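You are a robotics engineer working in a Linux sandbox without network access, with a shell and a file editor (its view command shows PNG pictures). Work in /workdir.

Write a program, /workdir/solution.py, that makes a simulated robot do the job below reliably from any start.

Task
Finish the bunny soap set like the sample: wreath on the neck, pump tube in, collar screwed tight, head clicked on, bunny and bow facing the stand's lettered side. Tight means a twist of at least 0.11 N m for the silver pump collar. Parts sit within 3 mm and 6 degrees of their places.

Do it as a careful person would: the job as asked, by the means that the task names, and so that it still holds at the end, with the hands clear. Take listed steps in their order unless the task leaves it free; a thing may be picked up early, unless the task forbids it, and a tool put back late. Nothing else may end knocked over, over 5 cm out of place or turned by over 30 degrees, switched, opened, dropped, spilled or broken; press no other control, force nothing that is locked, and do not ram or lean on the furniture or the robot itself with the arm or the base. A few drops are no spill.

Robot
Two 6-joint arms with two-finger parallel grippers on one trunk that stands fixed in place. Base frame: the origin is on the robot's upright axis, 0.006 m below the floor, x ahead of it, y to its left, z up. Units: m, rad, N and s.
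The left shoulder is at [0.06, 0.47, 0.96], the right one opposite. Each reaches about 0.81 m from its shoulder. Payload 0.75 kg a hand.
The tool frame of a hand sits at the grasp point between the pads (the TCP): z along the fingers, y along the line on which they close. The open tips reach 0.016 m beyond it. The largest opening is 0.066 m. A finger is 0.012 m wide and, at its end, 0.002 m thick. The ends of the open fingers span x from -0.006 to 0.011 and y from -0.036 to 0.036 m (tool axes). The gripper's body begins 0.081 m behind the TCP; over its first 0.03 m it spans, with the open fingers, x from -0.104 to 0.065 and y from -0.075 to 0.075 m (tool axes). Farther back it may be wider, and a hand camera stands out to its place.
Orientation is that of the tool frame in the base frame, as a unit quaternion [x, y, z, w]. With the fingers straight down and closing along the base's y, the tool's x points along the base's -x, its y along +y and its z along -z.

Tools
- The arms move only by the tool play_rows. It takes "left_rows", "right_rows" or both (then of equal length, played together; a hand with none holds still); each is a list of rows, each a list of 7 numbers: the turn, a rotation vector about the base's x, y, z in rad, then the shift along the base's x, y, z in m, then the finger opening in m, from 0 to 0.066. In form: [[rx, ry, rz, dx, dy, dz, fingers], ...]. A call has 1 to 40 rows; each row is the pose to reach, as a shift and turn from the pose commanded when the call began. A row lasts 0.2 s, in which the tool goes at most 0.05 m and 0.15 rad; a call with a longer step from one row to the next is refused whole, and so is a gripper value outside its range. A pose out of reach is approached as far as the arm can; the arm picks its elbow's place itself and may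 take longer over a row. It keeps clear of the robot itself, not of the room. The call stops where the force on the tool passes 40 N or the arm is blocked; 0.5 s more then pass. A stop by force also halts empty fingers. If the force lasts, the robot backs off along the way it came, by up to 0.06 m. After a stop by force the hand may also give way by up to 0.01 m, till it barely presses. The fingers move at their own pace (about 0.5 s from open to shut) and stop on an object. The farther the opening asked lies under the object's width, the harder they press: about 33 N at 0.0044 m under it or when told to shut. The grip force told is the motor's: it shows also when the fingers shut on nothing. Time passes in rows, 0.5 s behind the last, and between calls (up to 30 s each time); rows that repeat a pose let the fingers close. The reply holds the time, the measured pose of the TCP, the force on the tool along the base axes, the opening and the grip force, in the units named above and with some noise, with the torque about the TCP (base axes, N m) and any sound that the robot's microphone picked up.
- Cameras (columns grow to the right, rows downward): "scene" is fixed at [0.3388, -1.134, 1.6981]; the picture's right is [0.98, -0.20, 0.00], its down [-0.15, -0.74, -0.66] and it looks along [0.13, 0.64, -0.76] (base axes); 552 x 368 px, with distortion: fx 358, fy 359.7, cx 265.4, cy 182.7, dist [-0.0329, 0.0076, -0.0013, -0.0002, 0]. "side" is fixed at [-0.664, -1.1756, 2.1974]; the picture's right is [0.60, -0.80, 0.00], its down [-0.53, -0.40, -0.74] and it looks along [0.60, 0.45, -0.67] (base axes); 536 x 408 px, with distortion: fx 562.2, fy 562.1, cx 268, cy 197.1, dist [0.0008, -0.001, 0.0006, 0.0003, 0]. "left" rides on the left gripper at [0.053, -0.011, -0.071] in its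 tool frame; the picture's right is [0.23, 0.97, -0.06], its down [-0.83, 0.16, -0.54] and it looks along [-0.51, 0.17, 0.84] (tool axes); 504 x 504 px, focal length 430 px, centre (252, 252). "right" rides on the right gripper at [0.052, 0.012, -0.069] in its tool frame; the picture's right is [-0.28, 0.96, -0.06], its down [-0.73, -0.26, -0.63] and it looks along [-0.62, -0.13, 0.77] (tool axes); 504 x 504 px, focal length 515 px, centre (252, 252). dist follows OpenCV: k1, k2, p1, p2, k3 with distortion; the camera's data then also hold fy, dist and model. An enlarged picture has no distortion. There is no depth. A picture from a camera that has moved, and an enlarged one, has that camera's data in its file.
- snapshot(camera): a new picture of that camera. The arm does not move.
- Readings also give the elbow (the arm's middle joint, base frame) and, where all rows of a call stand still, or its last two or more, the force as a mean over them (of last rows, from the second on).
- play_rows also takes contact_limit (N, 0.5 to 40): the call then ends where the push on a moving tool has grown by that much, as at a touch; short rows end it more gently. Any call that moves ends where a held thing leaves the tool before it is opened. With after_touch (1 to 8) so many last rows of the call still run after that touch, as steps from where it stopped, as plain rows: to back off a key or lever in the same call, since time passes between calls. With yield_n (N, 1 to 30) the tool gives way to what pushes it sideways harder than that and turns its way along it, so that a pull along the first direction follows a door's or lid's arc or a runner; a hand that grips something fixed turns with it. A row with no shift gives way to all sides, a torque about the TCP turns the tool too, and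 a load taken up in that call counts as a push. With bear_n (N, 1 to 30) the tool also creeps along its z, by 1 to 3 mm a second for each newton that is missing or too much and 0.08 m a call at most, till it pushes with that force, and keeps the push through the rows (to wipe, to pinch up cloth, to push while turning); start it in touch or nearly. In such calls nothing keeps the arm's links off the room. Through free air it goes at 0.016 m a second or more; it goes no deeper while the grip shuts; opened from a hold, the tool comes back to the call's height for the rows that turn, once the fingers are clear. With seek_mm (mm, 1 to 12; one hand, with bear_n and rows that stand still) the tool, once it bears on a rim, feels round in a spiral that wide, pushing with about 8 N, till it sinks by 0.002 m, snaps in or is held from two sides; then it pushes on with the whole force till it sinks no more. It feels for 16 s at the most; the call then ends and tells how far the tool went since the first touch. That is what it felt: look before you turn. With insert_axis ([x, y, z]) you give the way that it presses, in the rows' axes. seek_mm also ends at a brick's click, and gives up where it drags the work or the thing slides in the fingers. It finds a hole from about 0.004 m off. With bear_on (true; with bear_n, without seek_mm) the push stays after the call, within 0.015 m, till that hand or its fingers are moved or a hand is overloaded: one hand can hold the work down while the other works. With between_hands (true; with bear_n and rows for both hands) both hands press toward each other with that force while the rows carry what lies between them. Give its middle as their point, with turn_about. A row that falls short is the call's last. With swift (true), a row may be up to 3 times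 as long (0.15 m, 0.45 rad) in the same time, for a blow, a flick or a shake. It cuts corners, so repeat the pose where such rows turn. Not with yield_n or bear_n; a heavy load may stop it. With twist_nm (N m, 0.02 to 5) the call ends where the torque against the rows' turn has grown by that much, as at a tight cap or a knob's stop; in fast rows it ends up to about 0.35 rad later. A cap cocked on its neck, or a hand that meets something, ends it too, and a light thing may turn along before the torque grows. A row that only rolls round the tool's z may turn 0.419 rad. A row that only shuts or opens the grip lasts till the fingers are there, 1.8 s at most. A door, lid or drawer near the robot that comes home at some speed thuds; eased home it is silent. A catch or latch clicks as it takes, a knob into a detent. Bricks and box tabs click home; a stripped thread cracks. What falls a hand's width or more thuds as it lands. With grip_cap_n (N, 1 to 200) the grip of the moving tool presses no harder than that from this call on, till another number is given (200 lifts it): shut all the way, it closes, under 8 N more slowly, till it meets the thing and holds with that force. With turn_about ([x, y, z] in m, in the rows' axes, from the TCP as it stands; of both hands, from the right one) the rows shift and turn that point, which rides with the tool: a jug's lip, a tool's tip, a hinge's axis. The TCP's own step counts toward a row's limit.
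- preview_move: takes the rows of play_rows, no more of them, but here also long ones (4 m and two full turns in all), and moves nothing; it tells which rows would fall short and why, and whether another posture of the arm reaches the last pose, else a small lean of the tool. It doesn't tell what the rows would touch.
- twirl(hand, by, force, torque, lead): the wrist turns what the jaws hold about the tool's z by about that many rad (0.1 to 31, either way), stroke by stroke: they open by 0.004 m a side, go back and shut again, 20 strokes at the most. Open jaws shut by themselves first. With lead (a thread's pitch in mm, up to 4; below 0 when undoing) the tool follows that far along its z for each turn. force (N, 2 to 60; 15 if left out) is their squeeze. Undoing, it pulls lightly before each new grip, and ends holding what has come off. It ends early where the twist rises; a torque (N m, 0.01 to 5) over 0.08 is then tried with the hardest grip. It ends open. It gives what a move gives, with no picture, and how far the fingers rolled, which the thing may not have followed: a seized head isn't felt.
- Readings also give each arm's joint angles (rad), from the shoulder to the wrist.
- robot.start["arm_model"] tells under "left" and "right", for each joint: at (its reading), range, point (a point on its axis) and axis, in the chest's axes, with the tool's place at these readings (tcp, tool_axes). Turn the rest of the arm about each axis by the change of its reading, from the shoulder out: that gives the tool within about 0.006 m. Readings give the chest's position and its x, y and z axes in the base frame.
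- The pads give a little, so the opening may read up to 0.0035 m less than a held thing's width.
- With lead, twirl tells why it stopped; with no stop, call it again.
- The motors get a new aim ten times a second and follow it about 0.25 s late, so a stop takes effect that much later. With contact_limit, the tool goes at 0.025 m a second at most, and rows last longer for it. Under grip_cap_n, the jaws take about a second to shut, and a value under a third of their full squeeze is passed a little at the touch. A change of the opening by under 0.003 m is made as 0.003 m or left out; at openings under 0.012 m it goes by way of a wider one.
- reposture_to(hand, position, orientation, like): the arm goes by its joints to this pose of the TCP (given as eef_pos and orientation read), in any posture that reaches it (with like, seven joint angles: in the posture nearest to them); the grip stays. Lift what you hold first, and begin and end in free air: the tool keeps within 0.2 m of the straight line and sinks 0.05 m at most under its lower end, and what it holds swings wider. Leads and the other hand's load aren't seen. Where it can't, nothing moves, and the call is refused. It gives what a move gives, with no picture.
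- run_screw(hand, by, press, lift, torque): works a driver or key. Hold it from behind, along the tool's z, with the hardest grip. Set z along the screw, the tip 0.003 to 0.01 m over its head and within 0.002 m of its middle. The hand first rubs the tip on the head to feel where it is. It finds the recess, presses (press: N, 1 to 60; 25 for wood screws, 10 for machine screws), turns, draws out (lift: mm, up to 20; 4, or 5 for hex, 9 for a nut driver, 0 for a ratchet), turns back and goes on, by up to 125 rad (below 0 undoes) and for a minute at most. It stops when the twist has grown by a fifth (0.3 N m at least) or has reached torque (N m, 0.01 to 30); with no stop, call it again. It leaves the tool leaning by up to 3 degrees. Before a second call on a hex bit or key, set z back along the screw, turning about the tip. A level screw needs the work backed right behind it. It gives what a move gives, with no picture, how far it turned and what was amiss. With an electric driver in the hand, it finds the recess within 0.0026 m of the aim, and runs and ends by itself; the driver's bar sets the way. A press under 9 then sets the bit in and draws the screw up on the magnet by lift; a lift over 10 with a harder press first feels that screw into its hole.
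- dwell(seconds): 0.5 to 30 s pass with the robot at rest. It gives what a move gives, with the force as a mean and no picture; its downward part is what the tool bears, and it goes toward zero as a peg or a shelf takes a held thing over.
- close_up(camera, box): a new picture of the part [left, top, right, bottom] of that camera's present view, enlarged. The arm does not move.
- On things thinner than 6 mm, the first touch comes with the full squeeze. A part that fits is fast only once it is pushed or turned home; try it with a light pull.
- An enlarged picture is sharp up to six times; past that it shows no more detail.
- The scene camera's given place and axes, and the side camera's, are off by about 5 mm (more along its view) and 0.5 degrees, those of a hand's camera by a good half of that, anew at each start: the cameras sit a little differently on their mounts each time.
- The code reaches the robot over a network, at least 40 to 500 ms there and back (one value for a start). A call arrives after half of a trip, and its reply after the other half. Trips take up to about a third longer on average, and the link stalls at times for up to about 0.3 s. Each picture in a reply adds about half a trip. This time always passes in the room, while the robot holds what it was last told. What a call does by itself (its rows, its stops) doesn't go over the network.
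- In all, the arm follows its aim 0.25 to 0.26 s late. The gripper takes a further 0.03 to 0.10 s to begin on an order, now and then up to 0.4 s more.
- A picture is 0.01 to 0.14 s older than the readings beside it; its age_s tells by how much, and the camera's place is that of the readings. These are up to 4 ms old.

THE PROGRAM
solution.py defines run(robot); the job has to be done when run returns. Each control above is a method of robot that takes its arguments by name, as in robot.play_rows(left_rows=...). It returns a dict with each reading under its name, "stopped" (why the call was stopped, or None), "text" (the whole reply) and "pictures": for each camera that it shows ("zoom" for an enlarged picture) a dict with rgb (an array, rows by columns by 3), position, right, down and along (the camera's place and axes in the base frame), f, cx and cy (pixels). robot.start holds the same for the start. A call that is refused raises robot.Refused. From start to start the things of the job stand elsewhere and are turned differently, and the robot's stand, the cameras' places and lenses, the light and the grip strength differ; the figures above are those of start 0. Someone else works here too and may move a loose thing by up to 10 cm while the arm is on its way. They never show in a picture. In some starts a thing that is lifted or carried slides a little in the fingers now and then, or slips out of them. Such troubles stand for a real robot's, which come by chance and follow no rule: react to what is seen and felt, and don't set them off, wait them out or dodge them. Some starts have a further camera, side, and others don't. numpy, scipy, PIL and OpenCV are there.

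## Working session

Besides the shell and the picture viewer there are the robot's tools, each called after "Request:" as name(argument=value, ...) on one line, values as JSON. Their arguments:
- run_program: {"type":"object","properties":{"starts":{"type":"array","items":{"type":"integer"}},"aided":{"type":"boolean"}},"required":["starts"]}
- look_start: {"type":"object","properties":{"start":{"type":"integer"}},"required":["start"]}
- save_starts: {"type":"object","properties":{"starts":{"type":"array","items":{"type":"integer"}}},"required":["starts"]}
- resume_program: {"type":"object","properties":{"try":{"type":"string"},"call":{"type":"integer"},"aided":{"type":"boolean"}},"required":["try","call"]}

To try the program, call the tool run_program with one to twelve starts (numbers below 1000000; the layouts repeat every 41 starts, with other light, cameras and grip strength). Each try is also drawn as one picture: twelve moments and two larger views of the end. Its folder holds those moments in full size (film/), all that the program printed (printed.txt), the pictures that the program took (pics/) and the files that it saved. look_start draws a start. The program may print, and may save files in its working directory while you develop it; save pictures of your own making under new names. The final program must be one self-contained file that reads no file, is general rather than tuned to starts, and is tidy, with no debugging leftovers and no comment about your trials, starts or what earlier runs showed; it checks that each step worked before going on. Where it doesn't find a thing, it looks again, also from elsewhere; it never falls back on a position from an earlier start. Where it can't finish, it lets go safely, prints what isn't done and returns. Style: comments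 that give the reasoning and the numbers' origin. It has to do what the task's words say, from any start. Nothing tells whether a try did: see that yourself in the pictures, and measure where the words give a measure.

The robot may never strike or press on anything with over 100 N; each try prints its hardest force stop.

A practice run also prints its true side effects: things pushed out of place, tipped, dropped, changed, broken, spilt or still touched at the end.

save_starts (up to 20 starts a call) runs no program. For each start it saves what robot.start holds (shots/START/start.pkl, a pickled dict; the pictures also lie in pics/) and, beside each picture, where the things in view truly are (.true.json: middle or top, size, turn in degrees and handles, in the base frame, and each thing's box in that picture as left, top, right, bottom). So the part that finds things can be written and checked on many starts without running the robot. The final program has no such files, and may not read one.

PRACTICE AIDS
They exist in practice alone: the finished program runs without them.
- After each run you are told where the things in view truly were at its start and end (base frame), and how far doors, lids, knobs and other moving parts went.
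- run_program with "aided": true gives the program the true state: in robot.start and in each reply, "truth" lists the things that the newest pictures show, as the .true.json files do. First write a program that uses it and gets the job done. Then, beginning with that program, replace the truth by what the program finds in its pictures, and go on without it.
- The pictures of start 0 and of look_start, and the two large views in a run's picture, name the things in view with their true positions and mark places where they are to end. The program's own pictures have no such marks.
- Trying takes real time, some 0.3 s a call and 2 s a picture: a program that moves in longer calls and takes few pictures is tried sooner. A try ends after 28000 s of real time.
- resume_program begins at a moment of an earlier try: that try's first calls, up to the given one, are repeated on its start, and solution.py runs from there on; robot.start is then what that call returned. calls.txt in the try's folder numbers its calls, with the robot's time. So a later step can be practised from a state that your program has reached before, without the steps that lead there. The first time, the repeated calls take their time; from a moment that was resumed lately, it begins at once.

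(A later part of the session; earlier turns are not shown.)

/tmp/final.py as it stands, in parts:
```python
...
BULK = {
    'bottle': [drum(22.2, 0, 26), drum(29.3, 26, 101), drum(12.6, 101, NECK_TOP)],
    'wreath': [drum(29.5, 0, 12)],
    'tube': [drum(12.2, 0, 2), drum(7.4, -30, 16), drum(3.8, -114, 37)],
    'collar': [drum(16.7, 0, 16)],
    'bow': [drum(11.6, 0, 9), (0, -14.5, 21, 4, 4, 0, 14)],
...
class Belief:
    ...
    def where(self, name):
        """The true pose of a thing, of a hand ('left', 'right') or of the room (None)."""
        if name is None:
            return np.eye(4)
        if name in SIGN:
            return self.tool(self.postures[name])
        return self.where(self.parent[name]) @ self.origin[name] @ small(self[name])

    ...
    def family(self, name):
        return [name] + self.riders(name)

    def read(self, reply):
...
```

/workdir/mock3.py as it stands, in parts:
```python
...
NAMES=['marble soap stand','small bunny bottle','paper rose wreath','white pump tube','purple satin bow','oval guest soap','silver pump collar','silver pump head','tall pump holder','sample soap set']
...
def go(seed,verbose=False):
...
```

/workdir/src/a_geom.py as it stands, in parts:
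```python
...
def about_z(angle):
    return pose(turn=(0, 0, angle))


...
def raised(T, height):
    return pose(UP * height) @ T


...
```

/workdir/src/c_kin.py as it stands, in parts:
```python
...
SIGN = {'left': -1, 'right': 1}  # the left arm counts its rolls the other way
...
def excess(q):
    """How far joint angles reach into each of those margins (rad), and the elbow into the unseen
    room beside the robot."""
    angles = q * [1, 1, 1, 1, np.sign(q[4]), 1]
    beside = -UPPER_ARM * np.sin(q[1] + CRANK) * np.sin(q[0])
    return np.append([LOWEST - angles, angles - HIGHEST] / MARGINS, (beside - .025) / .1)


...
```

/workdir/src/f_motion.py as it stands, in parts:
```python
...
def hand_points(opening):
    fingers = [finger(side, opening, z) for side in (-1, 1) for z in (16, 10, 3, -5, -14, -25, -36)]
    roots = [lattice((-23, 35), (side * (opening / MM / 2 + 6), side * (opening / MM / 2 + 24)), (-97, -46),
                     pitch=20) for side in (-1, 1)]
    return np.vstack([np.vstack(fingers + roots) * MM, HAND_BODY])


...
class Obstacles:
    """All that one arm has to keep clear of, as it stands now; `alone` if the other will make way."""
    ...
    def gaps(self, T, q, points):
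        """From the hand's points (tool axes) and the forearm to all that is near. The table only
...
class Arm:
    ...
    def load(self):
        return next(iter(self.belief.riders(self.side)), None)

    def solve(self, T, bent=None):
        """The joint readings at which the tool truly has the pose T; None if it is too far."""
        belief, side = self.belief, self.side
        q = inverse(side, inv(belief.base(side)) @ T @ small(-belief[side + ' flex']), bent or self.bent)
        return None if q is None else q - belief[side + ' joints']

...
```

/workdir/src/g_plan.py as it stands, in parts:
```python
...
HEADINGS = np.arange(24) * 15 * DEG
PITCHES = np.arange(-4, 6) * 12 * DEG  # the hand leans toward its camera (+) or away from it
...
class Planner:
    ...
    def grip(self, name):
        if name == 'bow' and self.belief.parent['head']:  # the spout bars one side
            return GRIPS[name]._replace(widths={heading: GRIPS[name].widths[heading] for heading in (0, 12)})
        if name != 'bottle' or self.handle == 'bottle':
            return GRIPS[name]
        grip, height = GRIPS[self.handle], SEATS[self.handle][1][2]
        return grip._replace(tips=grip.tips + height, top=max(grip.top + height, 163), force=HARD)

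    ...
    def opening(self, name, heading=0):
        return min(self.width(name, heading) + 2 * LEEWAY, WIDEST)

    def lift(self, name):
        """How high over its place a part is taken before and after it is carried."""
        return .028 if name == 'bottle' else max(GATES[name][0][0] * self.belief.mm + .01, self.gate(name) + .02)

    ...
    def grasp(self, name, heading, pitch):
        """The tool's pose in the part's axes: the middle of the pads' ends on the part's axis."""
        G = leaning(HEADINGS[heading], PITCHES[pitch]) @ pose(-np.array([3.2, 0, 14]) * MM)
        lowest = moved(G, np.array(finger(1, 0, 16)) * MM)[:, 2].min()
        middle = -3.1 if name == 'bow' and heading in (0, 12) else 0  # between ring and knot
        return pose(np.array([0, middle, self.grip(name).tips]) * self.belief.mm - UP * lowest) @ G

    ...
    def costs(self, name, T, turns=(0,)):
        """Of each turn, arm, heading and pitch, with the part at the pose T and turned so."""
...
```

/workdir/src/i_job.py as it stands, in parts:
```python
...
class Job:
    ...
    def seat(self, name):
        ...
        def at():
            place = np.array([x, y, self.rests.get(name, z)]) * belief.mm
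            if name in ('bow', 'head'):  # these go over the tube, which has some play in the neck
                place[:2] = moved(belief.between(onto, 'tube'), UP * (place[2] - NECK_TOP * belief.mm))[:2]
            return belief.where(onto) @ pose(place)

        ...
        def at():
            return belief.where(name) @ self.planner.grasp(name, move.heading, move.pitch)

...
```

```bash
cd /workdir && cat src/i_job.py
```

```text
# ----------------------------------------------------------------------------------------------
# The job
# ----------------------------------------------------------------------------------------------

TURNS = {'wreath': ALL_ROUND, 'tube': ALL_ROUND, 'collar': ALL_ROUND, 'soap': (0, 12)}
JOLT = spread(6, 10, 3, 3)  # of a part that slides in the fingers or tumbles from them
SWAY = spread(4, 0, 2, 2)  # of one whose turn is seen better in another picture
NUDGE = spread(2, 10, .8, .8)  # of one within the play of its seat
THREAD = 3.  # nominal mm a turn
TIGHT = .26  # N m: the 0.11 asked for, and as much again and more for the friction in the reading


class Job:
    def __init__(self, robot):
        self.robot, self.belief = robot, Belief(robot.start)
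        self.eyes = Eyes(robot, self.belief)
        self.arms = {side: Arm(robot, self.belief, side) for side in SIGN}
        self.planner = Planner(self.belief, self.eyes, self.arms)
        self.scout = Scout(self.belief, self.eyes, self.arms, self.planner)
        self.held = None  # the Move with which a hand holds its load
        self.worker = None  # the side that screws and clicks
        self.front_known = False  # the bottle's outline doesn't tell where the bunny is
        self.rests = {'collar': 119.3, 'head': 157.}  # their heights on thread and stem, till they are fast

    # -- Taking a part from here to there --

    def seat(self, name):
        belief, (onto, (x, y, z)) = self.belief, SEATS[name]

        def at():
            place = np.array([x, y, self.rests.get(name, z)]) * belief.mm
            if name in ('bow', 'head'):  # these go over the tube, which has some play in the neck
                place[:2] = moved(belief.between(onto, 'tube'), UP * (place[2] - NECK_TOP * belief.mm))[:2]
            return belief.where(onto) @ pose(place)

        return Target(onto, at, TURNS.get(name, (0,)))

    def check(self, side, name, shift=.7):
        """Makes sure that a thing still stands where it did, give or take `shift` mm. Returns what
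        was seen of it and of all that is on it."""
        family = self.belief.family(name)
        self.belief.loosen(name, spread(0, 1, shift, 0))
        for rider in family[1:]:
            self.belief.loosen(rider, spread(.2, 1, .25, .1))
        # In a posture unlike those before, the camera may be farther off than the belief allows for.
        jolt = [(name, spread(0, 0, 3, 0)), (side + ' flex', spread(.4, .4, 4, 5))]
        seen = self.eyes.look(side, *family, jolts=[jolt])
        if not seen:
            raise Lost(name)
        return seen

    def check_load(self, arm):
        """Sees how a part lies in the fingers; if not as it did, it may have slid."""
        name = arm.load
        self.belief.loosen(name, spread(1, 1, .3, .3))
        self.eyes.look(arm.side, *self.belief.family(name)[::-1], jolts=[[(name, JOLT)]])
        if not self.holds(arm):
            raise Trouble(f'the {name} has slipped')

    def holds(self, arm):
        """The opening reads up to 3.5 mm under the width."""
        return -6 * MM < arm.posture.opening - self.planner.width(arm.load, self.held.heading) < 3 * MM

    def hover(self, arm, at, height, look, point=TIPS, within=.7 * MM):
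        """Brings the tool exactly over at(), coming from above and looking on the way."""
        for extra in (7 * MM, 0):
            if arm.pose[2, 3] - at()[2, 3] > height + 2 * extra or not extra:
                arm.glide(raised(at(), height + extra))
        look()
        arm.trim(raised(at(), arm.pose[2, 3] - at()[2, 3]), point, within)

    def enter(self, arm, at, height, depth, look, point, within, short, tries):
        """Hovers at a height and goes down past a rim to `depth`. Stopping `short` of that means
        that it has met the rim, which may just be a jerk of the joints; so it tries again."""
        for _ in range(tries):
            self.hover(arm, at, height, look, point, within)
            if arm.sink(raised(at(), depth)) < short:
                return True
            arm.glide(raised(arm.pose, .02))
        return False

    def grasp(self, arm, name, move):
        belief, gate, force = self.belief, self.planner.gate(name), self.planner.grip(name).force

        def at():
            return belief.where(name) @ self.planner.grasp(name, move.heading, move.pitch)

        def look():
            if self.eyes.share(self.eyes.frame(arm.side, arm.opening), name) > .15:
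                self.check(arm.side, name)

        self.planner.failed.append((name, move))
        arm.fingers(self.planner.opening(name, move.heading))
        self.scout.go(arm, raised(at(), gate + .02))
        look()
        if not self.enter(arm, at, gate, 0, look, TIPS, (.5 if name == 'wreath' else .8) * MM, 4 * MM, 2):
            raise Trouble(f'the fingers did not get round the {name}')
        for cap in sorted({6, force}):  # a weak grip closes slowly, and doesn't jolt loose parts
            arm.fingers(0, grip_cap_n=cap)
        belief.hand_over(name, arm.side, spread(1.5, 3, 1, .7))
        self.held = move
        if not self.holds(arm):
            raise Trouble(f'the fingers missed the {name}')
        self.planner.failed.pop()

    def pick(self, arm, name, move):
        self.grasp(arm, name, move)
        arm.glide(raised(arm.pose, self.planner.lift(name)))
        self.check_load(arm)

    def place(self, arm, name, target, turn):
        belief, onto = self.belief, target.onto
        watcher = arm.side

        def at():
            return target.at() @ about_z(HEADINGS[turn]) @ belief.between(name, arm.side)

        def fetch_watcher():
            return self.scout.view(target.at()[:3, 3] + UP * (.02 if onto == 'stand' else -.005),
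                                   belief.family(onto) + belief.family(name), 55 * DEG, distance=.2)

        def look():
            nonlocal watcher
            self.check_load(arm)
            if onto and watcher == arm.side:
                try:
                    return self.check(watcher, onto)
                except Lost:  # the load may hide it
                    watcher = fetch_watcher()
            if onto:
                self.check(watcher, onto)
                self.eyes.look(watcher, name, jolts=[[(name, SWAY)]])
                self.eyes.look(arm.side, *belief.family(onto))

        self.scout.go(arm, raised(at(), self.planner.lift(name)))
        if onto and name == 'bottle':  # its belly hides its foot from the hand that carries it
            watcher = fetch_watcher()
        look()
        short = (4.5 if name == 'soap' else 3) * MM  # beside the soap, the fingers' ends may meet the stand
        for height, within in GATES[name] if onto else [(7, 3)]:
            if not self.enter(arm, at, height * belief.mm, max(height - 13, 0) * belief.mm, look,
                              belief.between(arm.side, name)[:3, 3], within * MM, short, 4):
                raise Trouble(f'the {name} does not go in')
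        if arm.sink(at()) > short + .5 * MM:
            raise Trouble(f'the {name} sticks short of its place')
        return self.release(arm, onto)

    def release(self, arm, onto):
        """Lets go, and looks where the part has settled. True if it shows."""
        belief, name = self.belief, arm.load
        if onto:
            belief.loosen(onto, spread(0, 1, 1.5, 0))  # it gives way as a part goes in
            belief.hand_over(name, onto, spread(1.5, 2, 1, 1.5))
        else:
            belief.stand_on_table(name)
        opening, self.held = self.planner.opening(name, self.held.heading), None
        arm.fingers(opening)
        arm.glide(raised(arm.pose, self.planner.gate(name) + .012))
        jolt = [(name, SWAY if name == 'bottle' else JOLT)]
        seen = self.eyes.look(arm.side, *belief.family(onto or name), jolts=[jolt])
        return any(part in seen for part in belief.family(name))

    def bring(self, name, target):
        """Takes a part to a target, by way of the table if need be. True if it is seen there."""
        for _ in range(3):
            move, stop = self.planner.choose(name, target, self.held)
            arm = self.arms[move.side]
            if not self.held:
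                self.pick(arm, name, move)
            self.planner.failed.append((name, self.held))
            seen = self.place(arm, name, stop, move.turn)
            self.planner.failed.pop()
            if stop is target:
                return seen
        raise Trouble(f'the {name} does not get to its place')

    def error(self, name, fast=False):
        """How far a part is from where it should be by now, or once it is fast: mm, and degrees."""
        onto, (x, y, z) = SEATS[name]
        T = self.belief.between(onto, name)
        turn = wrap(yaw_of(T), 2 * np.pi / len(TURNS.get(name, (0,)))) * (TURNS.get(name) is not ALL_ROUND)
        height = np.clip(T[2, 3] / self.belief.mm, z, z if fast else self.rests.get(name, z))
        return norm(T[:3, 3] - np.array([x, y, height]) * self.belief.mm) / MM, np.hypot(tilt_of(T), turn) / DEG

    def sits(self, name):
        """Within the task's 3 mm and 6 degrees, less what a turn may be misjudged by: up to 2 degrees
        for the bunny. What has caught on thread or stem stays: lifting it would lift the bottle."""
        if self.belief.parent[name] != SEATS[name][0]:
            return False
        shift, turn = self.error(name)
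        return shift < 5 if name in self.rests else shift < 3 and turn < (4 if name == 'bottle' else 5.5)

    def inspect(self, name, test=None, slant=55 * DEG):
        """Looks at a part that has been put on, from one side after another, till it is clearly seen
        to sit, or to pass another test. Returns whether it does."""
        belief, onto, test, best = self.belief, self.belief.parent[name], test or self.sits, 0
        for azimuth in (None, -np.pi / 2, np.pi / 2):
            side = self.scout.view(belief.where(name)[:3, 3] + UP * .01, belief.family(onto), slant, azimuth)
            if not best:
                belief.loosen(name, spread(2, 1 if name == 'bottle' else 3, 1.5, 2))
            seen = self.check(side, onto)
            if name in ('bow', 'head'):  # they can turn on the tube, the loose bow all the way round
                swung = name == 'bow' and max(best, seen.get(name, 0)) < Eyes.CLEAR
                jolts = [[(name, NUDGE, turn)] for turn in (HEADINGS if swung else [0])]
                seen.update(self.eyes.look(side, name, jolts=jolts))
            best = max(best, *(seen.get(part, 0) for part in belief.family(name)))
            if best > Eyes.CLEAR and test(name):
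                break
        if not best:
            raise Lost(name)
        return test(name)

    def askew(self, name):
        """The turn that the bow or the head lacks to the bottle and, once that is on it, the stand."""
        belief = self.belief
        turns = [yaw_of(belief.between(name, other)) for other in ('bottle', belief.parent['bottle']) if other]
        return np.mean(np.unwrap(turns))

    def faces_front(self, name, within):
        """Judged from above: from the side, a turn looks much like a tilt."""
        return self.inspect(name, lambda part: abs(self.askew(part)) < within * DEG, 15 * DEG)

    def put_on(self, name):
        if self.sits(name):
            return
        if not self.held:
            if name not in TURNS:
                self.find_front()
            clearing = self.planner.clearing(name, self.seat(name))
            if clearing:
                self.bring(*clearing)
        if not (self.bring(name, self.seat(name)) and self.sits(name) or self.inspect(name)):
            raise Trouble('the {} sits {:.1f} mm and {:.0f} degrees off'.format(name, *self.error(name)))

    # -- The other steps --

    def make_room(self):
        """The hand nearer to the tube works from above; the bottle goes where the other can hold it."""
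        tube = self.belief.where('tube')[:3, 3]
        self.worker = min(SIGN, key=lambda side: norm(tube - SHOULDER[side]))
        place = self.planner.bench(self.worker)[0]
        if place is not None:
            self.bring('bottle', self.planner.on_table(place, turns=ALL_ROUND))

    def made_fast(self, name):
        del self.rests[name]
        self.planner.handle = name

    def above(self, name, height, roll=0.):
        """The worker's tool on a part's axis, the fingers' ends at that height, the wrist rolled."""
        place = moved(self.belief.where(name), UP * height * self.belief.mm)
        return pose(place + UP * TIPS[2]) @ leaning(self.arms[self.worker].heading(place) - roll, 0)

    def hold_bottle(self, helper):
        belief, heading = self.belief, self.planner.bench(self.worker)[1]

        def at(back):
            return self.planner.side_hold(belief.where('bottle')[:3, 3], heading) @ pose(-UP * back)

        self.arms[self.worker].park()
        helper.fingers(WIDEST)
        helper.bend_wrist(-1)
        helper.travel(at(.07))
        for back in (.05, .03):
            self.check(helper.side, 'bottle')
            helper.glide(at(back))
        self.check(helper.side, 'bottle')
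        for back in (.018, .008, 0, 0):
            helper.glide(at(back))
        helper.fingers(0, grip_cap_n=20)
        belief.loosen('bottle', spread(0, 2, 1.5, 0))
        if helper.posture.opening < 46 * belief.mm:  # the belly is 55 wide there
            raise Trouble('the helping hand missed the bottle')

    def stroke(self, arm):
        """Turns the gripped collar as far as the wrist goes. True once it is tight."""
        def room():
            return HIGHEST[5] - SIGN[arm.side] * arm.q[5]

        arm.press(4)  # for the thread to catch
        arm.roll(.04, .02)
        idle = min(arm.posture.torque[2], .1)
        while room() > .4:
            # Slow rows, because the stop comes a quarter of a second late and the seat is hard.
            if arm.roll(min(room() - .3, 2.7), .07, THREAD * self.belief.mm, twist_nm=.1)['stopped']:
                twists = []
                for _ in range(14):
                    arm.roll(.015)
                    twists.append(arm.posture.torque[2] - idle)
                    if np.mean(twists[-2:]) > TIGHT:
                        arm.roll(-.035)  # lets the wrist's spring unwind
                        return True
        return False

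    def screw(self):
        belief, arm, helper = self.belief, self.arms[self.worker], self.arms[OTHER[self.worker]]
        self.hold_bottle(helper)

        def at():
            return self.above('collar', GRIPS['collar'].tips, -2.75)

        arm.fingers(self.planner.opening('collar') + 2 * LEEWAY)
        arm.travel(raised(at(), .055))
        self.check(arm.side, 'bottle')
        for _ in range(5):
            self.hover(arm, at, .012, lambda: self.check(arm.side, 'bottle'), UP * TIPS[2], .5 * MM)
            arm.sink(at())
            free = arm.bias
            arm.fingers(0, grip_cap_n=HARD)
            tight = self.stroke(arm)
            arm.send([arm.q], arm.bias if tight else free)
            arm.fingers(self.planner.opening('collar') + 2 * LEEWAY)
            arm.glide(raised(arm.pose, .055 if tight else .022))
            belief.loosen('collar', spread(1, 0, .5, 3))
            belief.loosen('tube', spread(1, 0, .7, .3))
            belief.loosen('wreath', spread(0, 5, .3, 0))
            self.check(arm.side, 'bottle', 1.5)
            if tight:
                break
            arm.roll(SIGN[arm.side] * (arm.solve(at()) - arm.q)[5])
        self.let_go(helper)
        self.check(arm.side, 'bottle', 1.5)
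        if not tight or self.error('collar', fast=True)[0] > 2.5:
            raise Trouble('the collar does not run down its thread')
        self.made_fast('collar')

    def find_bunny(self, azimuths=None):
        """Looks at the belly toward one azimuth after another, or else face to face, until the
        bunny shows. Once the bow is on, it and all else turn with the bottle."""
        belief = self.belief
        for azimuth in azimuths or [yaw_of(belief.where('bottle')) / DEG + 90]:
            side = self.scout.view((belief.where('bottle') @ belief.up(85))[:3, 3], belief.family('bottle'),
                                   70 * DEG, azimuth * DEG)
            self.check(side, 'bottle')
            angle = self.eyes.bunny(self.eyes.close_up(side, 'bottle'))
            if angle is not None:
                belief.turn_axes('bottle', angle, [] if belief.parent['bow'] == 'bottle' else belief.riders('bottle'))
                return True
        return False

    def find_front(self):
        """Measured anew each time, since the light bottle may turn as a part goes on."""
        belief = self.belief
        if not (self.front_known or self.find_bunny([0, -75, 75, -150, 150]) or belief.parent['bow']):
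            T = belief.where('bottle')
            self.bring('bottle', self.planner.on_table(T[:3, 3], yaw_of(T), range(9, 16)))  # about face
            raise Trouble('the bunny does not show')
        self.find_bunny()
        self.front_known = True
        if belief.parent['head']:  # the hand that carries the bottle sees little but the spout
            self.faces_front('head', 6)

    def click(self):
        """Presses the head home with the shut fingers' ends: held by its sides, it would slide."""
        belief, arm = self.belief, self.arms[self.worker]

        def at():
            return self.above('head', 17.7) @ pose(-TIPS * [1, 0, 0])

        self.scout.go(arm, raised(at(), .025))
        self.check(arm.side, 'bottle')
        arm.fingers(.006)
        self.hover(arm, at, .006, lambda: self.check(arm.side, 'bottle'))
        arm.sink(at())
        free, top = arm.bias, at()
        for _ in range(16):
            if arm.press(2.5, top).get('heard') or arm.posture.force[2] > 33:
                break
        sunk = top[2, 3] - arm.pose[2, 3]
        arm.send([arm.q] * 2, free)
        arm.glide(raised(arm.pose, .025))
        belief.put('head', 'bottle', lambda: raised(belief.between('bottle', 'head'), -sunk))
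        if not self.inspect('head', lambda name: self.error(name, fast=True)[0] < 2.5):
            raise Trouble('the head has not clicked on')
        self.made_fast('head')

    def straighten_bow(self):
        """Under the head it can't be taken off any more; it is turned just clear of the collar.
        False if that can't be done: beyond 35 degrees a finger would meet the spout."""
        belief = self.belief
        move = self.planner.carry('bow', 0, self.planner.costs('bow', belief.where('bow')), (0,))
        if move.cost == np.inf or abs(self.askew('bow')) > 35 * DEG:
            return False
        arm = self.arms[move.side]
        try:
            self.grasp(arm, 'bow', move)
            arm.glide(raised(arm.pose, 2 * MM))
            for _ in range(2):
                self.check_load(arm)
                arm.glide(belief.where('bow') @ about_z(self.askew('bow')) @ belief.between('bow', arm.side))
        finally:
            if self.held:
                self.release(arm, 'bottle')
        return True

    def look_over(self):
        """While the bottle was carried, loose parts may have shifted and it may have turned."""
        for _ in range(3):
            self.find_bunny()
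            for name in ('bottle', 'soap'):
                self.inspect(name)
                self.put_on(name)
            if self.faces_front('bow', 4) or not self.straighten_bow():
                break
        self.faces_front('head', 5)
        wrong = [name for name in SEATS if not (self.sits(name) or self.inspect(name))]
        if wrong:
            raise Trouble('out of place: ' + ', '.join(wrong))

    # -- When something goes wrong --

    def let_go(self, arm):
        """The helping hand opens and draws back the way it came."""
        arm.fingers(WIDEST)
        arm.glide(arm.pose @ pose(-UP * .07))

    def unclench(self, arm):
        if not arm.load and arm.opening == 0:
            arm.fingers(arm.posture.opening + 3 * LEEWAY)

    def withdraw(self, arm):
        """Out from between the things: straight up, as far as the arm goes."""
        if arm.bent < 0:
            return self.let_go(arm)
        for height in np.arange(self.belief.table + .3 - arm.pose[2, 3], .01, -.02):
            if arm.reaches(raised(arm.pose, height), arm.slack - .05) is not None:
                return arm.glide(raised(arm.pose, height), step=.015)

    def recover(self, trouble):
        """Gets the hands clear, and marks what has to be looked for."""
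        belief, lost = self.belief, {trouble.name} if isinstance(trouble, Lost) else set()
        if 'tube' in lost and belief.parent['tube'] is None:
            lost.add('holder')
        for arm in self.arms.values():
            if arm.load and not self.holds(arm):
                lost.add(arm.load)
                self.scout.dropped.add(arm.load)
                belief.stand_on_table(arm.load)
                self.held = None
        for way in (self.unclench, self.withdraw, Arm.park):
            for arm in sorted(self.arms.values(), key=lambda arm: -arm.pose[2, 3]):
                self.try_to(f'{arm.side} hand clear', lambda: way(arm))
        for name in lost:
            self.scout.lose(name)
        self.front_known &= 'bottle' not in lost

    def set_down(self):
        """Puts what a hand still holds on the freest place of the table that it can reach."""
        name = self.arms[self.held.side].load
        places, room = self.planner.spots(name)
        for place in places[np.argsort(-room)[::len(room) // 8 + 1]]:
            target = self.planner.on_table(place, turns=ALL_ROUND)
            if not isinstance(self.try_to(f'{name} set down', lambda: self.bring(name, target)), NoWay):
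                break

    def try_to(self, title, action):
        """Returns the trouble, if there was any."""
        try:
            action()
        except (Trouble, self.robot.Refused, np.linalg.LinAlgError) as trouble:
            print(f'{title}: {trouble}')
            return trouble.with_traceback(None)  # which would keep its pictures alive

    def attempt(self, title, step):
        for _ in range(5):
            trouble = self.try_to(title, self.scout.find) or self.try_to(title, step)
            if not trouble:
                return True
            self.recover(trouble)
        return False

    def steps(self):
        return [
            ('wreath on the neck', lambda: self.put_on('wreath')),
            ('bottle within both hands\' reach', self.make_room),
            ('pump tube in', lambda: self.put_on('tube')),
            ('collar on', lambda: self.put_on('collar')),
            ('collar screwed tight', self.screw),
            ('bow on', lambda: self.put_on('bow')),
            ('head on', lambda: self.put_on('head')),
            ('head clicked', self.click),
            ('soap on the stand', lambda: self.put_on('soap')),
            ('bottle on the stand', lambda: self.put_on('bottle')),
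            ('all parts in their places', self.look_over),
        ]

    def run(self):
        steps = self.steps()
        while steps and self.attempt(*steps[0]):
            steps.pop(0)
        if self.held:
            self.set_down()
        self.recover(None)
        print('Not done: ' + ', '.join(title for title, _ in steps) if steps else 'The soap set is finished.')


def run(robot):
    Job(robot).run()
```

```bash
cd /workdir && cat src/h_scout.py && cat mock3.py && python3 mock3.py 1102 v 2>&1 | tail -30
```

```text
# ----------------------------------------------------------------------------------------------
# Finding things
# ----------------------------------------------------------------------------------------------

# In the order of the search (what is found hides and excludes its look-alikes): the mm to a pixel
# at which a thing is sought; the yaws to try, so close that its rim stays within a pixel; and the
# agreement that it needs, between what the thing itself gives and what the craft supplies do.
Search = namedtuple('Search', 'step yaws sure')
SEARCH = {
    'sample': Search(2.8, np.arange(0, 360, 6), .55),
    'stand': Search(2.5, np.arange(0, 360, 5), .64),
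    'bottle': Search(2, [0], .55),
    'holder': Search(2, np.arange(0, 90, 7.5), .58),
    'tube': Search(1.2, [0], .4),
    'wreath': Search(1.2, np.arange(0, 40, 5), .55),
    'soap': Search(1.7, np.arange(0, 180, 15), .65),
    'bow': Search(1.2, np.arange(0, 360, 10), .6),
    'collar': Search(1.2, [0], .57),
    'head': Search(1.2, np.arange(0, 360, 7.5), .6),
}
PERCHES = {None: 0, 'holder': HOLDER_TOP, 'stand': STAND_TOP}  # heights of what a loose part may be on
WORK_AREA = np.mgrid[.22:.61:.06, -.42:.49:.06].reshape(2, -1).T  # tiles of table that the arms reach
# What to look at (x, y), how far from straight down and toward which azimuth. The first four views
# cover the work area; the others look behind the tall things.
STATIONS = [((.4, -.22), 25, 0), ((.4, -.04), 25, 10), ((.4, .1), 25, -10), ((.4, .28), 25, 0),
            ((.46, .18), 15, -90), ((.36, .05), 30, -80), ((.46, -.12), 15, 90), ((.42, .08), 35, 80),
            ((.32, -.2), 10, 0), ((.32, .28), 10, 0), ((.42, .3), 15, 90), ((.42, -.3), 15, -90)]


class Scout:
    """Moves the hand cameras about and finds things on the table."""

    def __init__(self, belief, eyes, arms, planner):
        self.belief, self.eyes, self.arms, self.planner = belief, eyes, arms, planner
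        self.missing = set(SEARCH)
        self.hints = []  # places to look at first
        self.dropped = set()  # these may have landed on the stand
        self.seen = {side: set() for side in SIGN}  # by each hand's camera

    def go(self, arm, T):
        """The other hand makes way first, unless it is at work."""
        other = self.arms[OTHER[arm.side]]
        if not other.load:
            other.park()
        arm.bend_wrist(1)
        arm.travel(T)

    def view(self, point, ignore, slant, azimuth=None, distance=.17):
        """Brings a camera to where it sees a point well. Returns its side."""
        for arm, T in itertools.islice(self.planner.viewpoints(point, ignore, slant, azimuth, distance), 0, 25, 5):
            try:
                self.go(arm, T)
            except NoWay:
                continue
            if arm.opening < WIDEST:
                arm.fingers(WIDEST)
            return arm.side
        raise NoWay('no camera gets a view')

    def find_fingers(self, arm):
        """Nearly shut, the fingers can't be mistaken; wide apart, they tell their distance best, but
        their cut-outs may pass for their rims. So they open by steps, each leaving less doubt (mm)."""
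        state = self.belief.save()
        scores = []
        for opening, doubt in ((.012, 3), (.03, 1), (.048, .4), (WIDEST, 0)):
            arm.fingers(opening)
            scores.append(self.eyes.measure_fingers(self.eyes.take(arm.side)))
            self.belief.loosen(arm.side + ' mount', spread(0, 0, doubt / 3, doubt))
        if np.count_nonzero(scores) < 3:
            self.belief.restore(state)
        else:
            self.seen[arm.side].add('fingers')

    def scan(self, picture, name):
        """Lays a thing's outline on every place of the table in view: (agreement, pose) of the best
        place for each tile and yaw."""
        belief, step = self.belief, SEARCH[name].step
        yaws = max((SEARCH[part].yaws for part in belief.family(name)), key=len)
        shape = self.eyes.shape(name, whole=True)
        to_camera = inv(belief.camera(picture.posture))
        perches = ['holder'] if name == 'tube' else [None, 'stand'] if name in self.dropped else [None]
        obstacles = {perch: Obstacles(belief, 'left', set(SEARCH) - {perch} if perch else belief.family(name))
                     for perch in perches}
        offsets = np.mgrid[-30:30:step, -30:30:step, :1].reshape(3, -1).T * MM
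        found, outlines = [], {}
        for perch, (x, y) in itertools.product(perches, WORK_AREA):
            middle = np.array([x, y, belief.table + PERCHES[perch] * belief.mm])
            gaps = obstacles[perch].distances(middle + offsets + UP * .002).min(0)
            places = middle + offsets[gaps < .03 if perch else gaps > .005]
            places = places[picture.shows(picture.pixels(moved(to_camera, places + UP * shape.top / 2 * belief.mm)))]
            if not len(places):
                continue
            reduced = picture.reduced(moved(to_camera, middle)[2] / picture.f / (step * MM))
            shifts = (places - middle) @ to_camera[:3, :3].T
            for yaw in yaws:
                sighting = Sighting(shape, to_camera @ pose(middle, UP * yaw * DEG), belief.mm)
                aspect = tuple(np.round(unit(inv(sighting.T)[:3, 3]) * 6))  # the same rim shows within 10 degrees
                if aspect not in outlines:
                    outline = sighting.outline(200 if name in ('sample', 'tube') else 90)
                    outlines[aspect] = [column[outline[0][:, 2] >= 0] for column in outline]
                points, _, weights = outlines[aspect]
                normals = sighting.project(reduced, outlines[aspect])[1]
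                scores = reduced.agreements(moved(sighting.T, points * belief.mm), shifts, normals, weights)
                found.append((scores.max(), pose(places[scores.argmax()], UP * yaw * DEG)))
        return found

    def confirm(self, picture, name):
        """Measures a thing if it shows beyond doubt, and returns the agreement. A short piece of
        outline fits nearly anywhere, so it counts for less. With each part that rides on the thing,
        the whole lines up a little less well, and has fewer look-alikes."""
        state = self.belief.save()
        score = self.eyes.measure(picture, name, whole=True) * min(self.eyes.share(picture, name) / .8, 1)
        if score < SEARCH[name].sure - .03 * len(self.belief.riders(name)):
            self.belief.restore(state)
            return 0
        return score

    def note(self, picture, name):
        if self.confirm(picture, name):
            self.seen[picture.posture.side].add(name)

    def suppose(self, name, T, picture):
        """Puts a thing where a picture suggests: on that line of sight, wherever the camera truly is."""
        belief, middle = self.belief, SHAPES[name].middle * [1, 1, name != 'tube']
        ray = moved(inv(belief.camera(picture.posture)) @ T, middle * belief.mm)
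        level = round((T[2, 3] - belief.table) / belief.mm)

        def at():
            camera = belief.camera(picture.posture)
            along, height = camera[:3, :3] @ ray, belief.table + (level + middle[2]) * belief.mm
            place = camera[:3, 3] + along * (height - camera[2, 3]) / along[2]
            return pose(place, T[:3, :3]) @ pose(-middle * belief.mm)

        belief.put(name, None, at, spread(3, 5, 4, 3) if level else spread(0, 5, 4, 0))  # on a perch it may lean

    def trial(self, name, T, picture):
        state = self.belief.save()
        self.suppose(name, T, picture)
        score = self.confirm(picture, name)
        self.belief.restore(state)
        return score

    def seek(self, name, pictures, scans):
        """Tries the best places of a scan in earnest. True if the thing is at one of them."""
        belief = self.belief
        places = [(T, picture) for picture in scans
                  for _, T in sorted(self.scan(picture, name), key=lambda found: -found[0])[:5]]
        scores = [self.trial(name, *place) for place in places]
        if not any(scores):
            return False
        T, best = places[np.argmax(scores)]
        if name == 'stand':  # only its recesses tell one end from the other
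            T = max(T, T @ about_z(np.pi), key=lambda S: self.trial(name, S, best))
        self.suppose(name, T, best)
        for picture in sorted(pictures, key=lambda picture: picture is not best):
            self.note(picture, name)
        belief.ground = np.vstack([belief.ground, moved(belief.where(name), bulk_points(name) * belief.mm)[:, :2]])
        return True

    def lose(self, name):
        """Till it is found, the arms keep clear of where it was."""
        self.missing.add(name)
        self.hints.append(moved(self.belief.where(name), self.eyes.shape(name, whole=True).middle * self.belief.mm))

    def tour(self):
        """Brings a camera to one place after another, and yields its side."""
        for place, slant, azimuth in STATIONS:
            hinted = True
            while hinted:
                hinted = bool(self.hints)
                try:
                    if hinted:
                        yield self.view(self.hints.pop(), list(SEARCH), 20 * DEG, distance=.35)
                    else:
                        yield self.view(np.r_[place, self.belief.table], list(SEARCH), slant * DEG, azimuth * DEG, .42)
                except NoWay:
                    continue

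    def find(self):
        """Looks about till all things are found, and each camera has seen its fingers and a thing
        that the other has seen: that ties the arms' errors together. At first nothing is decided on
        fewer than the four views that cover the work area, so that each thing can outdo its look-alikes."""
        belief, tour, pictures, fresh = self.belief, self.tour(), [], []
        while self.missing or not self.seen['left'] & self.seen['right'] > {'fingers'}:
            side = next(tour, None)
            if side is None:
                raise Trouble('not found: ' + ', '.join(self.missing or ['how the cameras sit']))
            if 'fingers' not in self.seen[side]:
                self.find_fingers(self.arms[side])
            picture = self.eyes.mosaic(side)
            for name in [name for name in SEARCH if name not in self.missing]:
                self.note(picture, name)
            pictures = pictures[-4:] + [picture]
            fresh.append(picture)
            if len(pictures) < 4 and 'sample' in self.missing:
                continue
            for name in [name for name in SEARCH if name in self.missing]:
                if self.seek(name, pictures, fresh):
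                    self.missing.remove(name)
                    if name == 'holder':
                        self.hints.append((belief.where(name) @ belief.up(HOLDER_TOP))[:3, 3])
            fresh = []
        self.hints = []
"""stress test of the planning: shifted layouts, joint offsets, slides, joint limits, real recover. usage: mock3.py seeds..."""
import sys,io,contextlib;args=sys.argv[1:];sys.argv=sys.argv[:1]
src=open('mock2.py').read().replace("Job.recover=rec;","");exec(src)
TR[26]['tall pump holder']=dict(TR[26]['white pump tube'],name='tall pump holder',yaw=-123)
NAMES=['marble soap stand','small bunny bottle','paper rose wreath','white pump tube','purple satin bow','oval guest soap','silver pump collar','silver pump head','tall pump holder','sample soap set']
RANGE=np.delete(np.array(pickle.load(open('shots/0/start.pkl','rb'))['arm_model']['left']['range']),2,0);RANGE[2,0]=.49
class Mock3(Mock):
    def play_rows(s,**k):
        for h in SIGN:
            for n,w in enumerate(k.get(h+'_rows',[])):
                q=inverse(h,stepped(s.T[h],np.array(w[:6])),s.bent[h])
                if q is None or (q<RANGE[:,0]).any() or (q>RANGE[:,1]).any():
                    r=Mock.play_rows(s,**{h+'_rows':k[h+'_rows'][:n]}) if n else s.reply();r['stopped']=f'OUT OF REACH {None if q is None else q.round(2).tolist()}';return r
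        return Mock.play_rows(s,**k)
_cl=Job.check_load
def cl(s,arm):
    if DEV['slide'] and DEV['rng'].random()<.12:
        B,n,r=s.belief,arm.load,DEV['rng'];ax=B.between(arm.side,n)[:3,2] if n=='bottle' else unit(r.normal(size=3)*[.3,1,1])
        S=pose(TIPS)@pose(r.normal(size=3)*[.002,0,.002],ax*r.uniform(4,14)*DEG)@pose(-TIPS);B.put(n,arm.side,lambda:S@B.between(arm.side,n))
    _cl(s,arm)
Job.check_load=cl
_sw=Router.swerving
def sw(s):
    DEV['tr'].append('SW-'+(s.load or [f.name for f in traceback.extract_stack() if f.name not in('w','<lambda>','travel','go','best','sw')][-1]));yield from _sw(s)
Router.swerving=sw
def layout(seed):
    rng=np.random.default_rng(seed);L=sorted(k for k in TR if all(n in TR[k] for n in NAMES));lay=L[seed%len(L)];P=np.array([TR[lay][n]['centre'][:2] for n in NAMES])
    for k in range(999):
        a=rng.normal()*6;Q=(P-P.mean(0))@rot(UP*a*DEG)[:2,:2].T+((rng.normal(.385,.06),rng.normal(.05,.045)) if seed<1000 else (rng.uniform(.25,.49),rng.uniform(-.05,.16)))
        if (Q>(.21,-.33)).all() and (Q<(.57,.41)).all(): break
    return lay,rng,[dict(TR[lay][n],centre=c,yaw=TR[lay][n]['yaw']+a+(rng.uniform(0,360) if n.split()[-1] in('bottle','bow') else 180*rng.integers(2)*('sample' not in n))) for n,c in zip(NAMES,Q)]
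def go(seed,verbose=False):
    global say,job,B,out
    out=[]
    def say(*a):
        if verbose: print(*a)
        if a[0]=='>' and a[1]=='place': out.append(a[2].split()[1][:3]+':'+DEV['mv']+('' if a[2].split()[2] in('bottle','stand') else '>T'))
        if a[1:2]==('choose',): m=a[4].split()[0][1:].split('/');DEV['mv']=m[0][0]+m[2][1:]
    lay,rng,truth=layout(seed);m=Mock3(lay);m.start['truth']=truth;job=Job(m);B=job.belief;t=truth[0];B.x[0]=t['size'][0]/.14;B.x[1]=t['foot_top_z'][0];t0=time.time()
    for h in SIGN: B.x[B.slots[h+' joints']]=rng.normal(size=6)*[.01,.01,.01,.04,.04,.04]
    troubles=[];DEV.update(rng=rng,slide=seed%2,tr=troubles)
    def try_to(title,action):
        try: action()
        except Trouble as e:
            troubles.append(title.split()[0]+':'+str(e).replace('the ','')+'@'+'>'.join([f.name for f in traceback.extract_tb(e.__traceback__) if f.name not in('w','<lambda>','try_to','travel','plan','go')][-2:]));return e.with_traceback(None)
    job.try_to=try_to
    try: aided_survey(job)
    except Trouble: pass
    with contextlib.redirect_stdout(sys.stdout if verbose else io.StringIO()) as o: job.run()
    ok=verbose or 'finished' in o.getvalue()
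    print(seed,f'L{lay}','ok' if ok else 'FAIL',f'{time.time()-t0:.0f}s',*([f'x{np.mean([t["centre"][0] for t in truth])*1e3:.0f}',*out[-2:]*(not ok),'|',*[f'{t} x{troubles.count(t)};' for t in dict.fromkeys(troubles)]] if troubles else []),flush=True)
if __name__=='__main__':
    for a in args:
        if a!='v': go(int(a),'v' in args)
step 0.0 -0.0
< sink ([268.  -31.1 790.2]) = 0.0002861
> place (right soap stand 12)
trim 0.0 0 0.0 q3 1.06
step 0.0 0.0
step 0.0 -0.0
< sink ([414.8 -96.5 798.7]) = -2.186e-07
< sink ([414.8 -96.5 798.7]) = -2.186e-07
> release (right stand)
< error (soap False) = (0.0005311 2.709e-05)
DONE soap on the stand
< view ([357.8 218.7 843.9] (bottle wreath tube collar bow head) 1.222 4.061) = left
> inspect (head  0.2618)
> recover (OUT OF REACH [0.43, 0.03, 1.94, 0.3, 0.77, -3.08])
< view ([357.8 218.7 843.9] (bottle wreath tube collar bow head) 1.222 4.061) = left
> inspect (head  0.2618)
> recover (OUT OF REACH [0.43, 0.03, 1.94, 0.3, 0.77, -3.08])
< view ([357.8 218.7 843.9] (bottle wreath tube collar bow head) 1.222 4.061) = left
> inspect (head  0.2618)
> recover (OUT OF REACH [0.43, 0.03, 1.94, 0.3, 0.77, -3.08])
< view ([357.8 218.7 843.9] (bottle wreath tube collar bow head) 1.222 4.061) = left
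> inspect (head  0.2618)
> recover (OUT OF REACH [0.43, 0.03, 1.94, 0.3, 0.77, -3.08])
< view ([357.8 218.7 843.9] (bottle wreath tube collar bow head) 1.222 4.061) = left
> inspect (head  0.2618)
> recover (OUT OF REACH [0.43, 0.03, 1.94, 0.3, 0.77, -3.08])
FAILED bottle on the stand
> recover (None)
Not done: bottle on the stand, all parts in their places
1102 L22 ok 21s x356 | bottle:OUT OF REACH [0.43, 0.03, 1.94, 0.3, 0.77, -3.08]@view>send x5;
```

```bash
cd /workdir && python3 -c "
import pickle,numpy as np
s=pickle.load(open('shots/0/start.pkl','rb'))
for h in ('left','right'): print(h, s['arm_model'][h]['range'])
"; grep -n "MARGINS" src/*.py; cat t31.py
```

```text
left [[-3.05433, 3.05433], [-1.81514, 1.22173], [0.0, 0.0], [0.03491, 3.10669], [-3.05433, 3.05433], [-1.8326, 2.19911], [-3.05433, 3.05433]]
right [[-3.05433, 3.05433], [-1.81514, 1.22173], [0.0, 0.0], [0.03491, 3.10669], [-3.05433, 3.05433], [-1.8326, 2.19911], [-3.05433, 3.05433]]
src/c_kin.py:15:MARGINS = np.array([(1, 1, .35, 1, 1, 1), (1, .2, 1, 1, .3, .6)])  # their relative sizes, below and above
src/c_kin.py:34:    return np.append([LOWEST - angles, angles - HIGHEST] / MARGINS, (beside - .025) / .1)
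import sys;A=sys.argv[1:];sys.argv=sys.argv[:1]
exec(open('mock3.py').read());ims=[]
for a in A:
    seed,name=a.split(':');go(int(seed));P=job.planner;t=job.seat(name)
    h=P.costs(name,B.where(name))[0];th=P.costs(name,t.at(),t.turns)
    print('  here',h.min((1,2)),'there',th.min((0,2,3)),'spots',len(P.spots(name)[0]),{n:(*(B.where(n)[:2,3]*1e3).round().astype(int).tolist(),round(yaw_of(B.where(n))/DEG)) for n in B.parent if not B.parent[n]})
```

```bash
cd /workdir && sed -i 's/MARGINS = np.array(\[(1, 1, .35, 1, 1, 1), /MARGINS = np.array([(1, 1, .35, 1, 1, .6), /' src/c_kin.py && export OMP_NUM_THREADS=1 && (python3 mock3.py 1102 & python3 t31.py 1040:soap 1051:bow 1086:bow > /tmp/a.txt 2>&1; python3 t31.py 1091:soap 1093:head >> /tmp/a.txt 2>&1; wait; cut -c1-500 /tmp/a.txt)
```

```text
1102 L22 ok 22s
1040 L14 FAIL 16s x438 bow:l0 hea:r-12 | soap:no way to take soap to its place@bring>choose x5;
  here [ 0. inf] there [inf inf] spots 347 {'bottle': (360, 30, -150), 'soap': (368, 100, -110), 'stand': (494, 38, -153), 'holder': (521, 214, 90), 'sample': (473, -131, -94)}
1051 L25 FAIL 51s x298 tub:l0 col:l0 | bow:no way to take bow to its place@bring>choose x5;
  here [inf 2.1] there [9.  9.5] spots 351 {'bottle': (369, 149, -77), 'bow': (268, -262, -125), 'head': (225, -196, 83), 'soap': (274, -139, 175), 'stand': (368, -7, -98), 'holder': (303, 234, 89), 'sample': (354, -252, -89)}
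1086 L6 FAIL 20s x286 tub:l0 col:l24 | bow:no way to take bow to its place@bring>choose x5;
  here [inf inf] there [ 9.3 10. ] spots 341 {'bottle': (280, 220, 90), 'bow': (220, 202, 13), 'head': (225, -68, 52), 'soap': (250, 40, -116), 'stand': (359, 133, 105), 'holder': (321, 292, 86), 'sample': (376, -82, -84)}
1091 L11 FAIL 14s x287 bow:l0 hea:l0 | soap:no way to take soap to its place@bring>choose x5;
  here [inf inf] there [4.1 4.1] spots 346 {'bottle': (266, 261, 18), 'soap': (221, -176, -81), 'stand': (270, -53, 6), 'holder': (381, 172, 74), 'sample': (301, -200, -100)}
1093 L13 FAIL 26s x380 bow:l36>T bow:l0 | head:no way to take head to its place@bring>choose x5;
  here [inf inf] there [0.7 0.8] spots 472 {'bottle': (360, 60, -15), 'head': (380, -22, 133), 'soap': (391, -172, 102), 'stand': (489, 71, 41), 'holder': (355, 320, -85), 'sample': (461, -104, -80)}
```

```bash
cd /workdir && export OMP_NUM_THREADS=1 && cat > t32.py <<'E'
import sys;sys.argv=sys.argv[:1]
exec(open('mock3.py').read())
for k in sorted(TR):
    if all(n in TR[k] for n in NAMES):
        P=np.array([TR[k][n]['centre'][:2] for n in NAMES]);print(k,(P.mean(0)*1e3).round(),(P.min(0)*1e3).round(),(P.max(0)*1e3).round(),end=' | ')
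print()
go(1051);P=job.planner;name='bow';t=job.seat(name)
h=P.costs(name,B.where(name))[0];th=P.costs(name,t.at(),t.turns)
np.set_printoptions(precision=1,suppress=True,linewidth=200)
print(h[1][[0,6,12,18]]);print(th[0][:,[0,6,12,18]])
E
python3 t32.py
```

```text
0 [455.  42.] [ 346. -249.] [540. 276.] | 1 [386.  42.] [ 326. -245.] [479. 298.] | 2 [348.  83.] [ 276. -173.] [430. 285.] | 3 [396. 114.] [ 314. -108.] [494. 276.] | 4 [369. 155.] [285. -94.] [507. 394.] | 5 [415.  44.] [ 330. -219.] [517. 250.] | 6 [426.  53.] [ 357. -202.] [500. 314.] | 7 [428.  59.] [ 361. -228.] [535. 324.] | 8 [411.  43.] [ 337. -233.] [496. 285.] | 9 [419. -38.] [ 338. -302.] [518. 207.] | 10 [374.  36.] [ 304. -220.] [443. 236.] | 11 [471.   5.] [ 409. -258.] [563. 202.] | 12 [392.  84.] [ 316. -148.] [488. 329.] | 13 [322.  16.] [ 228. -263.] [420. 226.] | 14 [365.  10.] [ 279. -223.] [456. 230.] | 15 [343.  64.] [ 266. -220.] [423. 329.] | 16 [350. 106.] [ 262. -191.] [462. 346.] | 17 [391.  16.] [ 320. -289.] [509. 283.] | 18 [409.  20.] [ 334. -263.] [490. 327.] | 19 [434.  56.] [ 342. -203.] [540. 273.] | 20 [361.  67.] [ 259. -163.] [444. 289.] | 21 [426.  34.] [ 356. -231.] [510. 283.] | 22 [394.  64.] [ 307. -139.] [481. 305.] | 23 [409.  47.] [ 326. -217.] [518. 285.] | 24 [407. -14.] [ 304. -292.] [465. 261.] | 25 [347.  66.] [ 282. -186.] [417. 309.] | 26 [267. 113.] [ 220. -168.] [370. 364.] | 
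1051 L25 FAIL 51s x298 tub:l0 col:l0 | bow:no way to take bow to its place@bring>choose x5;
[[inf inf inf inf inf inf inf inf inf inf]
 [inf inf inf inf inf 2.1 inf inf inf inf]
 [inf inf inf inf inf inf inf inf inf inf]
 [inf inf inf 9.7 inf inf inf inf inf inf]]
[[[ inf 10.3  9.2  9.1  9.   9.   9.1  9.3  9.4 13.7]
  [ 9.7  9.4  9.3  9.2  9.1  9.   9.2  9.3  9.4  9.5]
  [ 9.4  9.3  9.2  9.1  9.   9.   9.1 10.1  inf  inf]
  [ 9.5  9.4  9.3  9.2  9.1  9.   9.2  9.3  9.6 10.5]]

 [[10.7  inf  inf  inf  inf  inf  inf  inf  inf  inf]
  [ inf  inf  inf  inf  inf  inf  inf  inf  inf  inf]
  [ inf  inf  inf  inf  inf  inf  inf  inf 11.5  9.5]
  [ inf  inf  inf  inf  inf  inf  inf  inf  inf  inf]]]
```

```bash
cd /workdir && export OMP_NUM_THREADS=1 && cat > t32.py <<'E'
import sys;sys.argv=sys.argv[:1]
exec(open('mock3.py').read())
print([(k,round(TR[k][NAMES[0]]['yaw']),(np.array(TR[k][NAMES[0]]['centre'][:2])*1e3).round().astype(int).tolist()) for k in sorted(TR)])
np.set_printoptions(precision=1,suppress=True,linewidth=200)
def why(name,T,turns=(0,)):
    P=job.planner
    for side in SIGN:
        O=Obstacles(B,side,B.family(name),alone=True);lab=[n for n in B.parent if n not in B.family(name) for b in BULK[n]]+['platform','arm','table','bank']
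        for turn in turns:
          for h in P.grip(name).widths:
            row=[]
            for p in range(len(PITCHES)):
                A=T@about_z(HEADINGS[turn])@P.grasp(name,h,p);ps=[A,raised(A,P.lift(name))];qs=[job.arms[side].solve(S,1) for S in ps]
                if any(q is None for q in qs): row.append('far');continue
                e=np.max([excess(q) for q in qs],0)
                if e.max()>0: row.append(f'J{e.argmax()%6+1 if e.argmax()<12 else "e"}{"-+e"[e.argmax()//6]}{e.max():.2f}');continue
                g=np.min([O.gaps(S,q,hand_points(P.opening(name,h))) for S,q in zip(ps,qs)],0);row.append(f'{lab[g.argmin()][:4]}{g.min()*1e3:.0f}')
            if set(row)!={'far'}: print(side[0],turn,h,*row)
go(1040);t=job.seat('soap');why('soap',t.at())
for s,n in ((1086,'bow'),(1091,'soap'),(1093,'head')):
    go(s);why(n,B.where(n))
E
python3 t32.py
```

```text
[(0, -104, [512, 10]), (1, -75, [479, 28]), (2, 177, [430, 99]), (3, 160, [428, 45]), (4, -21, [507, 114]), (5, -113, [486, -7]), (6, -80, [500, 62]), (7, -95, [514, 55]), (8, -101, [456, 16]), (9, -105, [518, -73]), (10, -85, [443, -16]), (11, 7, [456, -111]), (12, -111, [488, 71]), (13, -151, [420, -46]), (14, -157, [418, -55]), (15, -54, [374, 69]), (16, -72, [385, 119]), (17, -158, [509, -4]), (18, 68, [490, -28]), (19, 77, [490, 20]), (20, -88, [413, 51]), (21, -98, [503, 38]), (22, -90, [459, 20]), (23, -108, [445, 37]), (24, -107, [465, -21]), (25, -96, [417, 71]), (26, -68, [370, 160])]
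1040 L14 FAIL 15s x438 bow:l0 hea:r-12 | soap:no way to take soap to its place@bring>choose x5;
l 0 0 bott-26 bott-19 bott-5 wrea-3 J3-0.64 far far far far far
l 0 12 far far far far far bott-2 bott-10 bott-22 bott-26 J2+0.22
l 0 6 far far far far far coll-4 bott-10 bott-14 J5-0.04 J4+0.53
l 0 18 J5-0.04 bott-11 bott-8 coll-3 J3-0.40 far far far far far
r 0 0 bott-26 bott-19 bott-5 wrea-3 far far far far far far
r 0 12 far far far far far J3-0.29 bott-10 bott-22 bott-26 J4-0.10
r 0 6 J2+0.15 J2+0.09 far far far far far far far far
r 0 18 far far far far far far far J2+0.10 J2+0.12 J2+0.39
1086 L6 FAIL 21s x286 tub:l0 col:l24 | bow:no way to take bow to its place@bring>choose x5;
l 0 6 J4+0.61 J4+0.51 J5-0.17 J5-0.04 bott-6 bott-8 bott-6 plat-10 J6+0.02 J6+0.02
l 0 18 plat-10 plat-9 bott-6 bott-8 coll-5 J5-0.02 J5-0.18 J4+0.49 J4+0.60 J4+0.57
l 0 0 bott-22 bott-21 bott-18 bott-8 bott-6 plat-10 plat-10 plat-10 plat-10 plat-10
l 0 12 plat-10 plat-10 plat-10 bott-7 bott-19 bott-25 bott-24 bott-24 bott-24 bott-20
r 0 6 far far far far far far far plat-10 plat-10 plat-10
r 0 18 plat-10 plat-9 far far far far far far far far
1091 L11 FAIL 14s x287 bow:l0 hea:l0 | soap:no way to take soap to its place@bring>choose x5;
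l 0 0 far far far far far far plat-10 plat-10 J5-0.17 J4+0.82
l 0 12 J5-0.19 plat-10 J6+0.11 far far far far far far far
r 0 0 plat-10 samp-9 samp-16 samp-17 samp-17 samp-17 plat-10 plat-10 plat-10 plat-10
r 0 12 plat-10 plat-10 plat-10 samp-17 samp-17 samp-16 samp-13 samp-8 plat-10 J6-0.20
r 0 6 samp-27 samp-25 samp-21 samp-21 samp-21 samp-21 plat-10 plat-10 plat-10 plat-10
r 0 18 plat-10 plat-10 plat-10 plat-5 samp-6 samp-27 samp-24 samp-27 samp-27 samp-27
1093 L13 FAIL 27s x380 bow:l36>T bow:l0 | head:no way to take head to its place@bring>choose x5;
l 0 23 J4+0.77 J5-0.07 J6+0.07 J6+0.15 J6+0.18 far far far far far
l 0 0 J4-0.39 J5-0.03 bott-16 wrea-5 J6-0.02 far far far far far
l 0 1 bott-18 bott-17 bott-14 wrea-5 samp-2 far far far far far
l 0 11 far far far far bott-10 bott-24 bott-25 J5-0.05 J4+0.72 J4+1.02
l 0 12 far far far far samp-27 samp-27 bott-18 J5-0.01 J4-0.33 J4-0.79
l 0 13 far far far far samp-27 samp-27 bott-16 bott-20 bott-21 J4-0.20
r 0 23 far far J3-0.07 coll-5 bott-6 samp-10 samp-26 samp-28 samp-28 samp-28
r 0 0 J2+1.24 bott-27 bott-16 wrea-5 samp-6 samp-26 samp-26 samp-27 samp-27 samp-28
r 0 1 bott-18 bott-17 bott-14 wrea-5 samp-2 samp-21 samp-25 samp-26 J2+0.00 J2+0.78
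r 0 11 samp-25 samp-26 samp-21 samp-9 bott-10 bott-24 bott-25 far far far
r 0 12 samp-28 samp-28 samp-27 samp-27 samp-27 samp-27 bott-18 bott-25 J2+0.88 far
r 0 13 J2+0.10 samp-24 samp-27 samp-26 samp-27 samp-27 bott-16 bott-20 bott-21 J2+0.08
```

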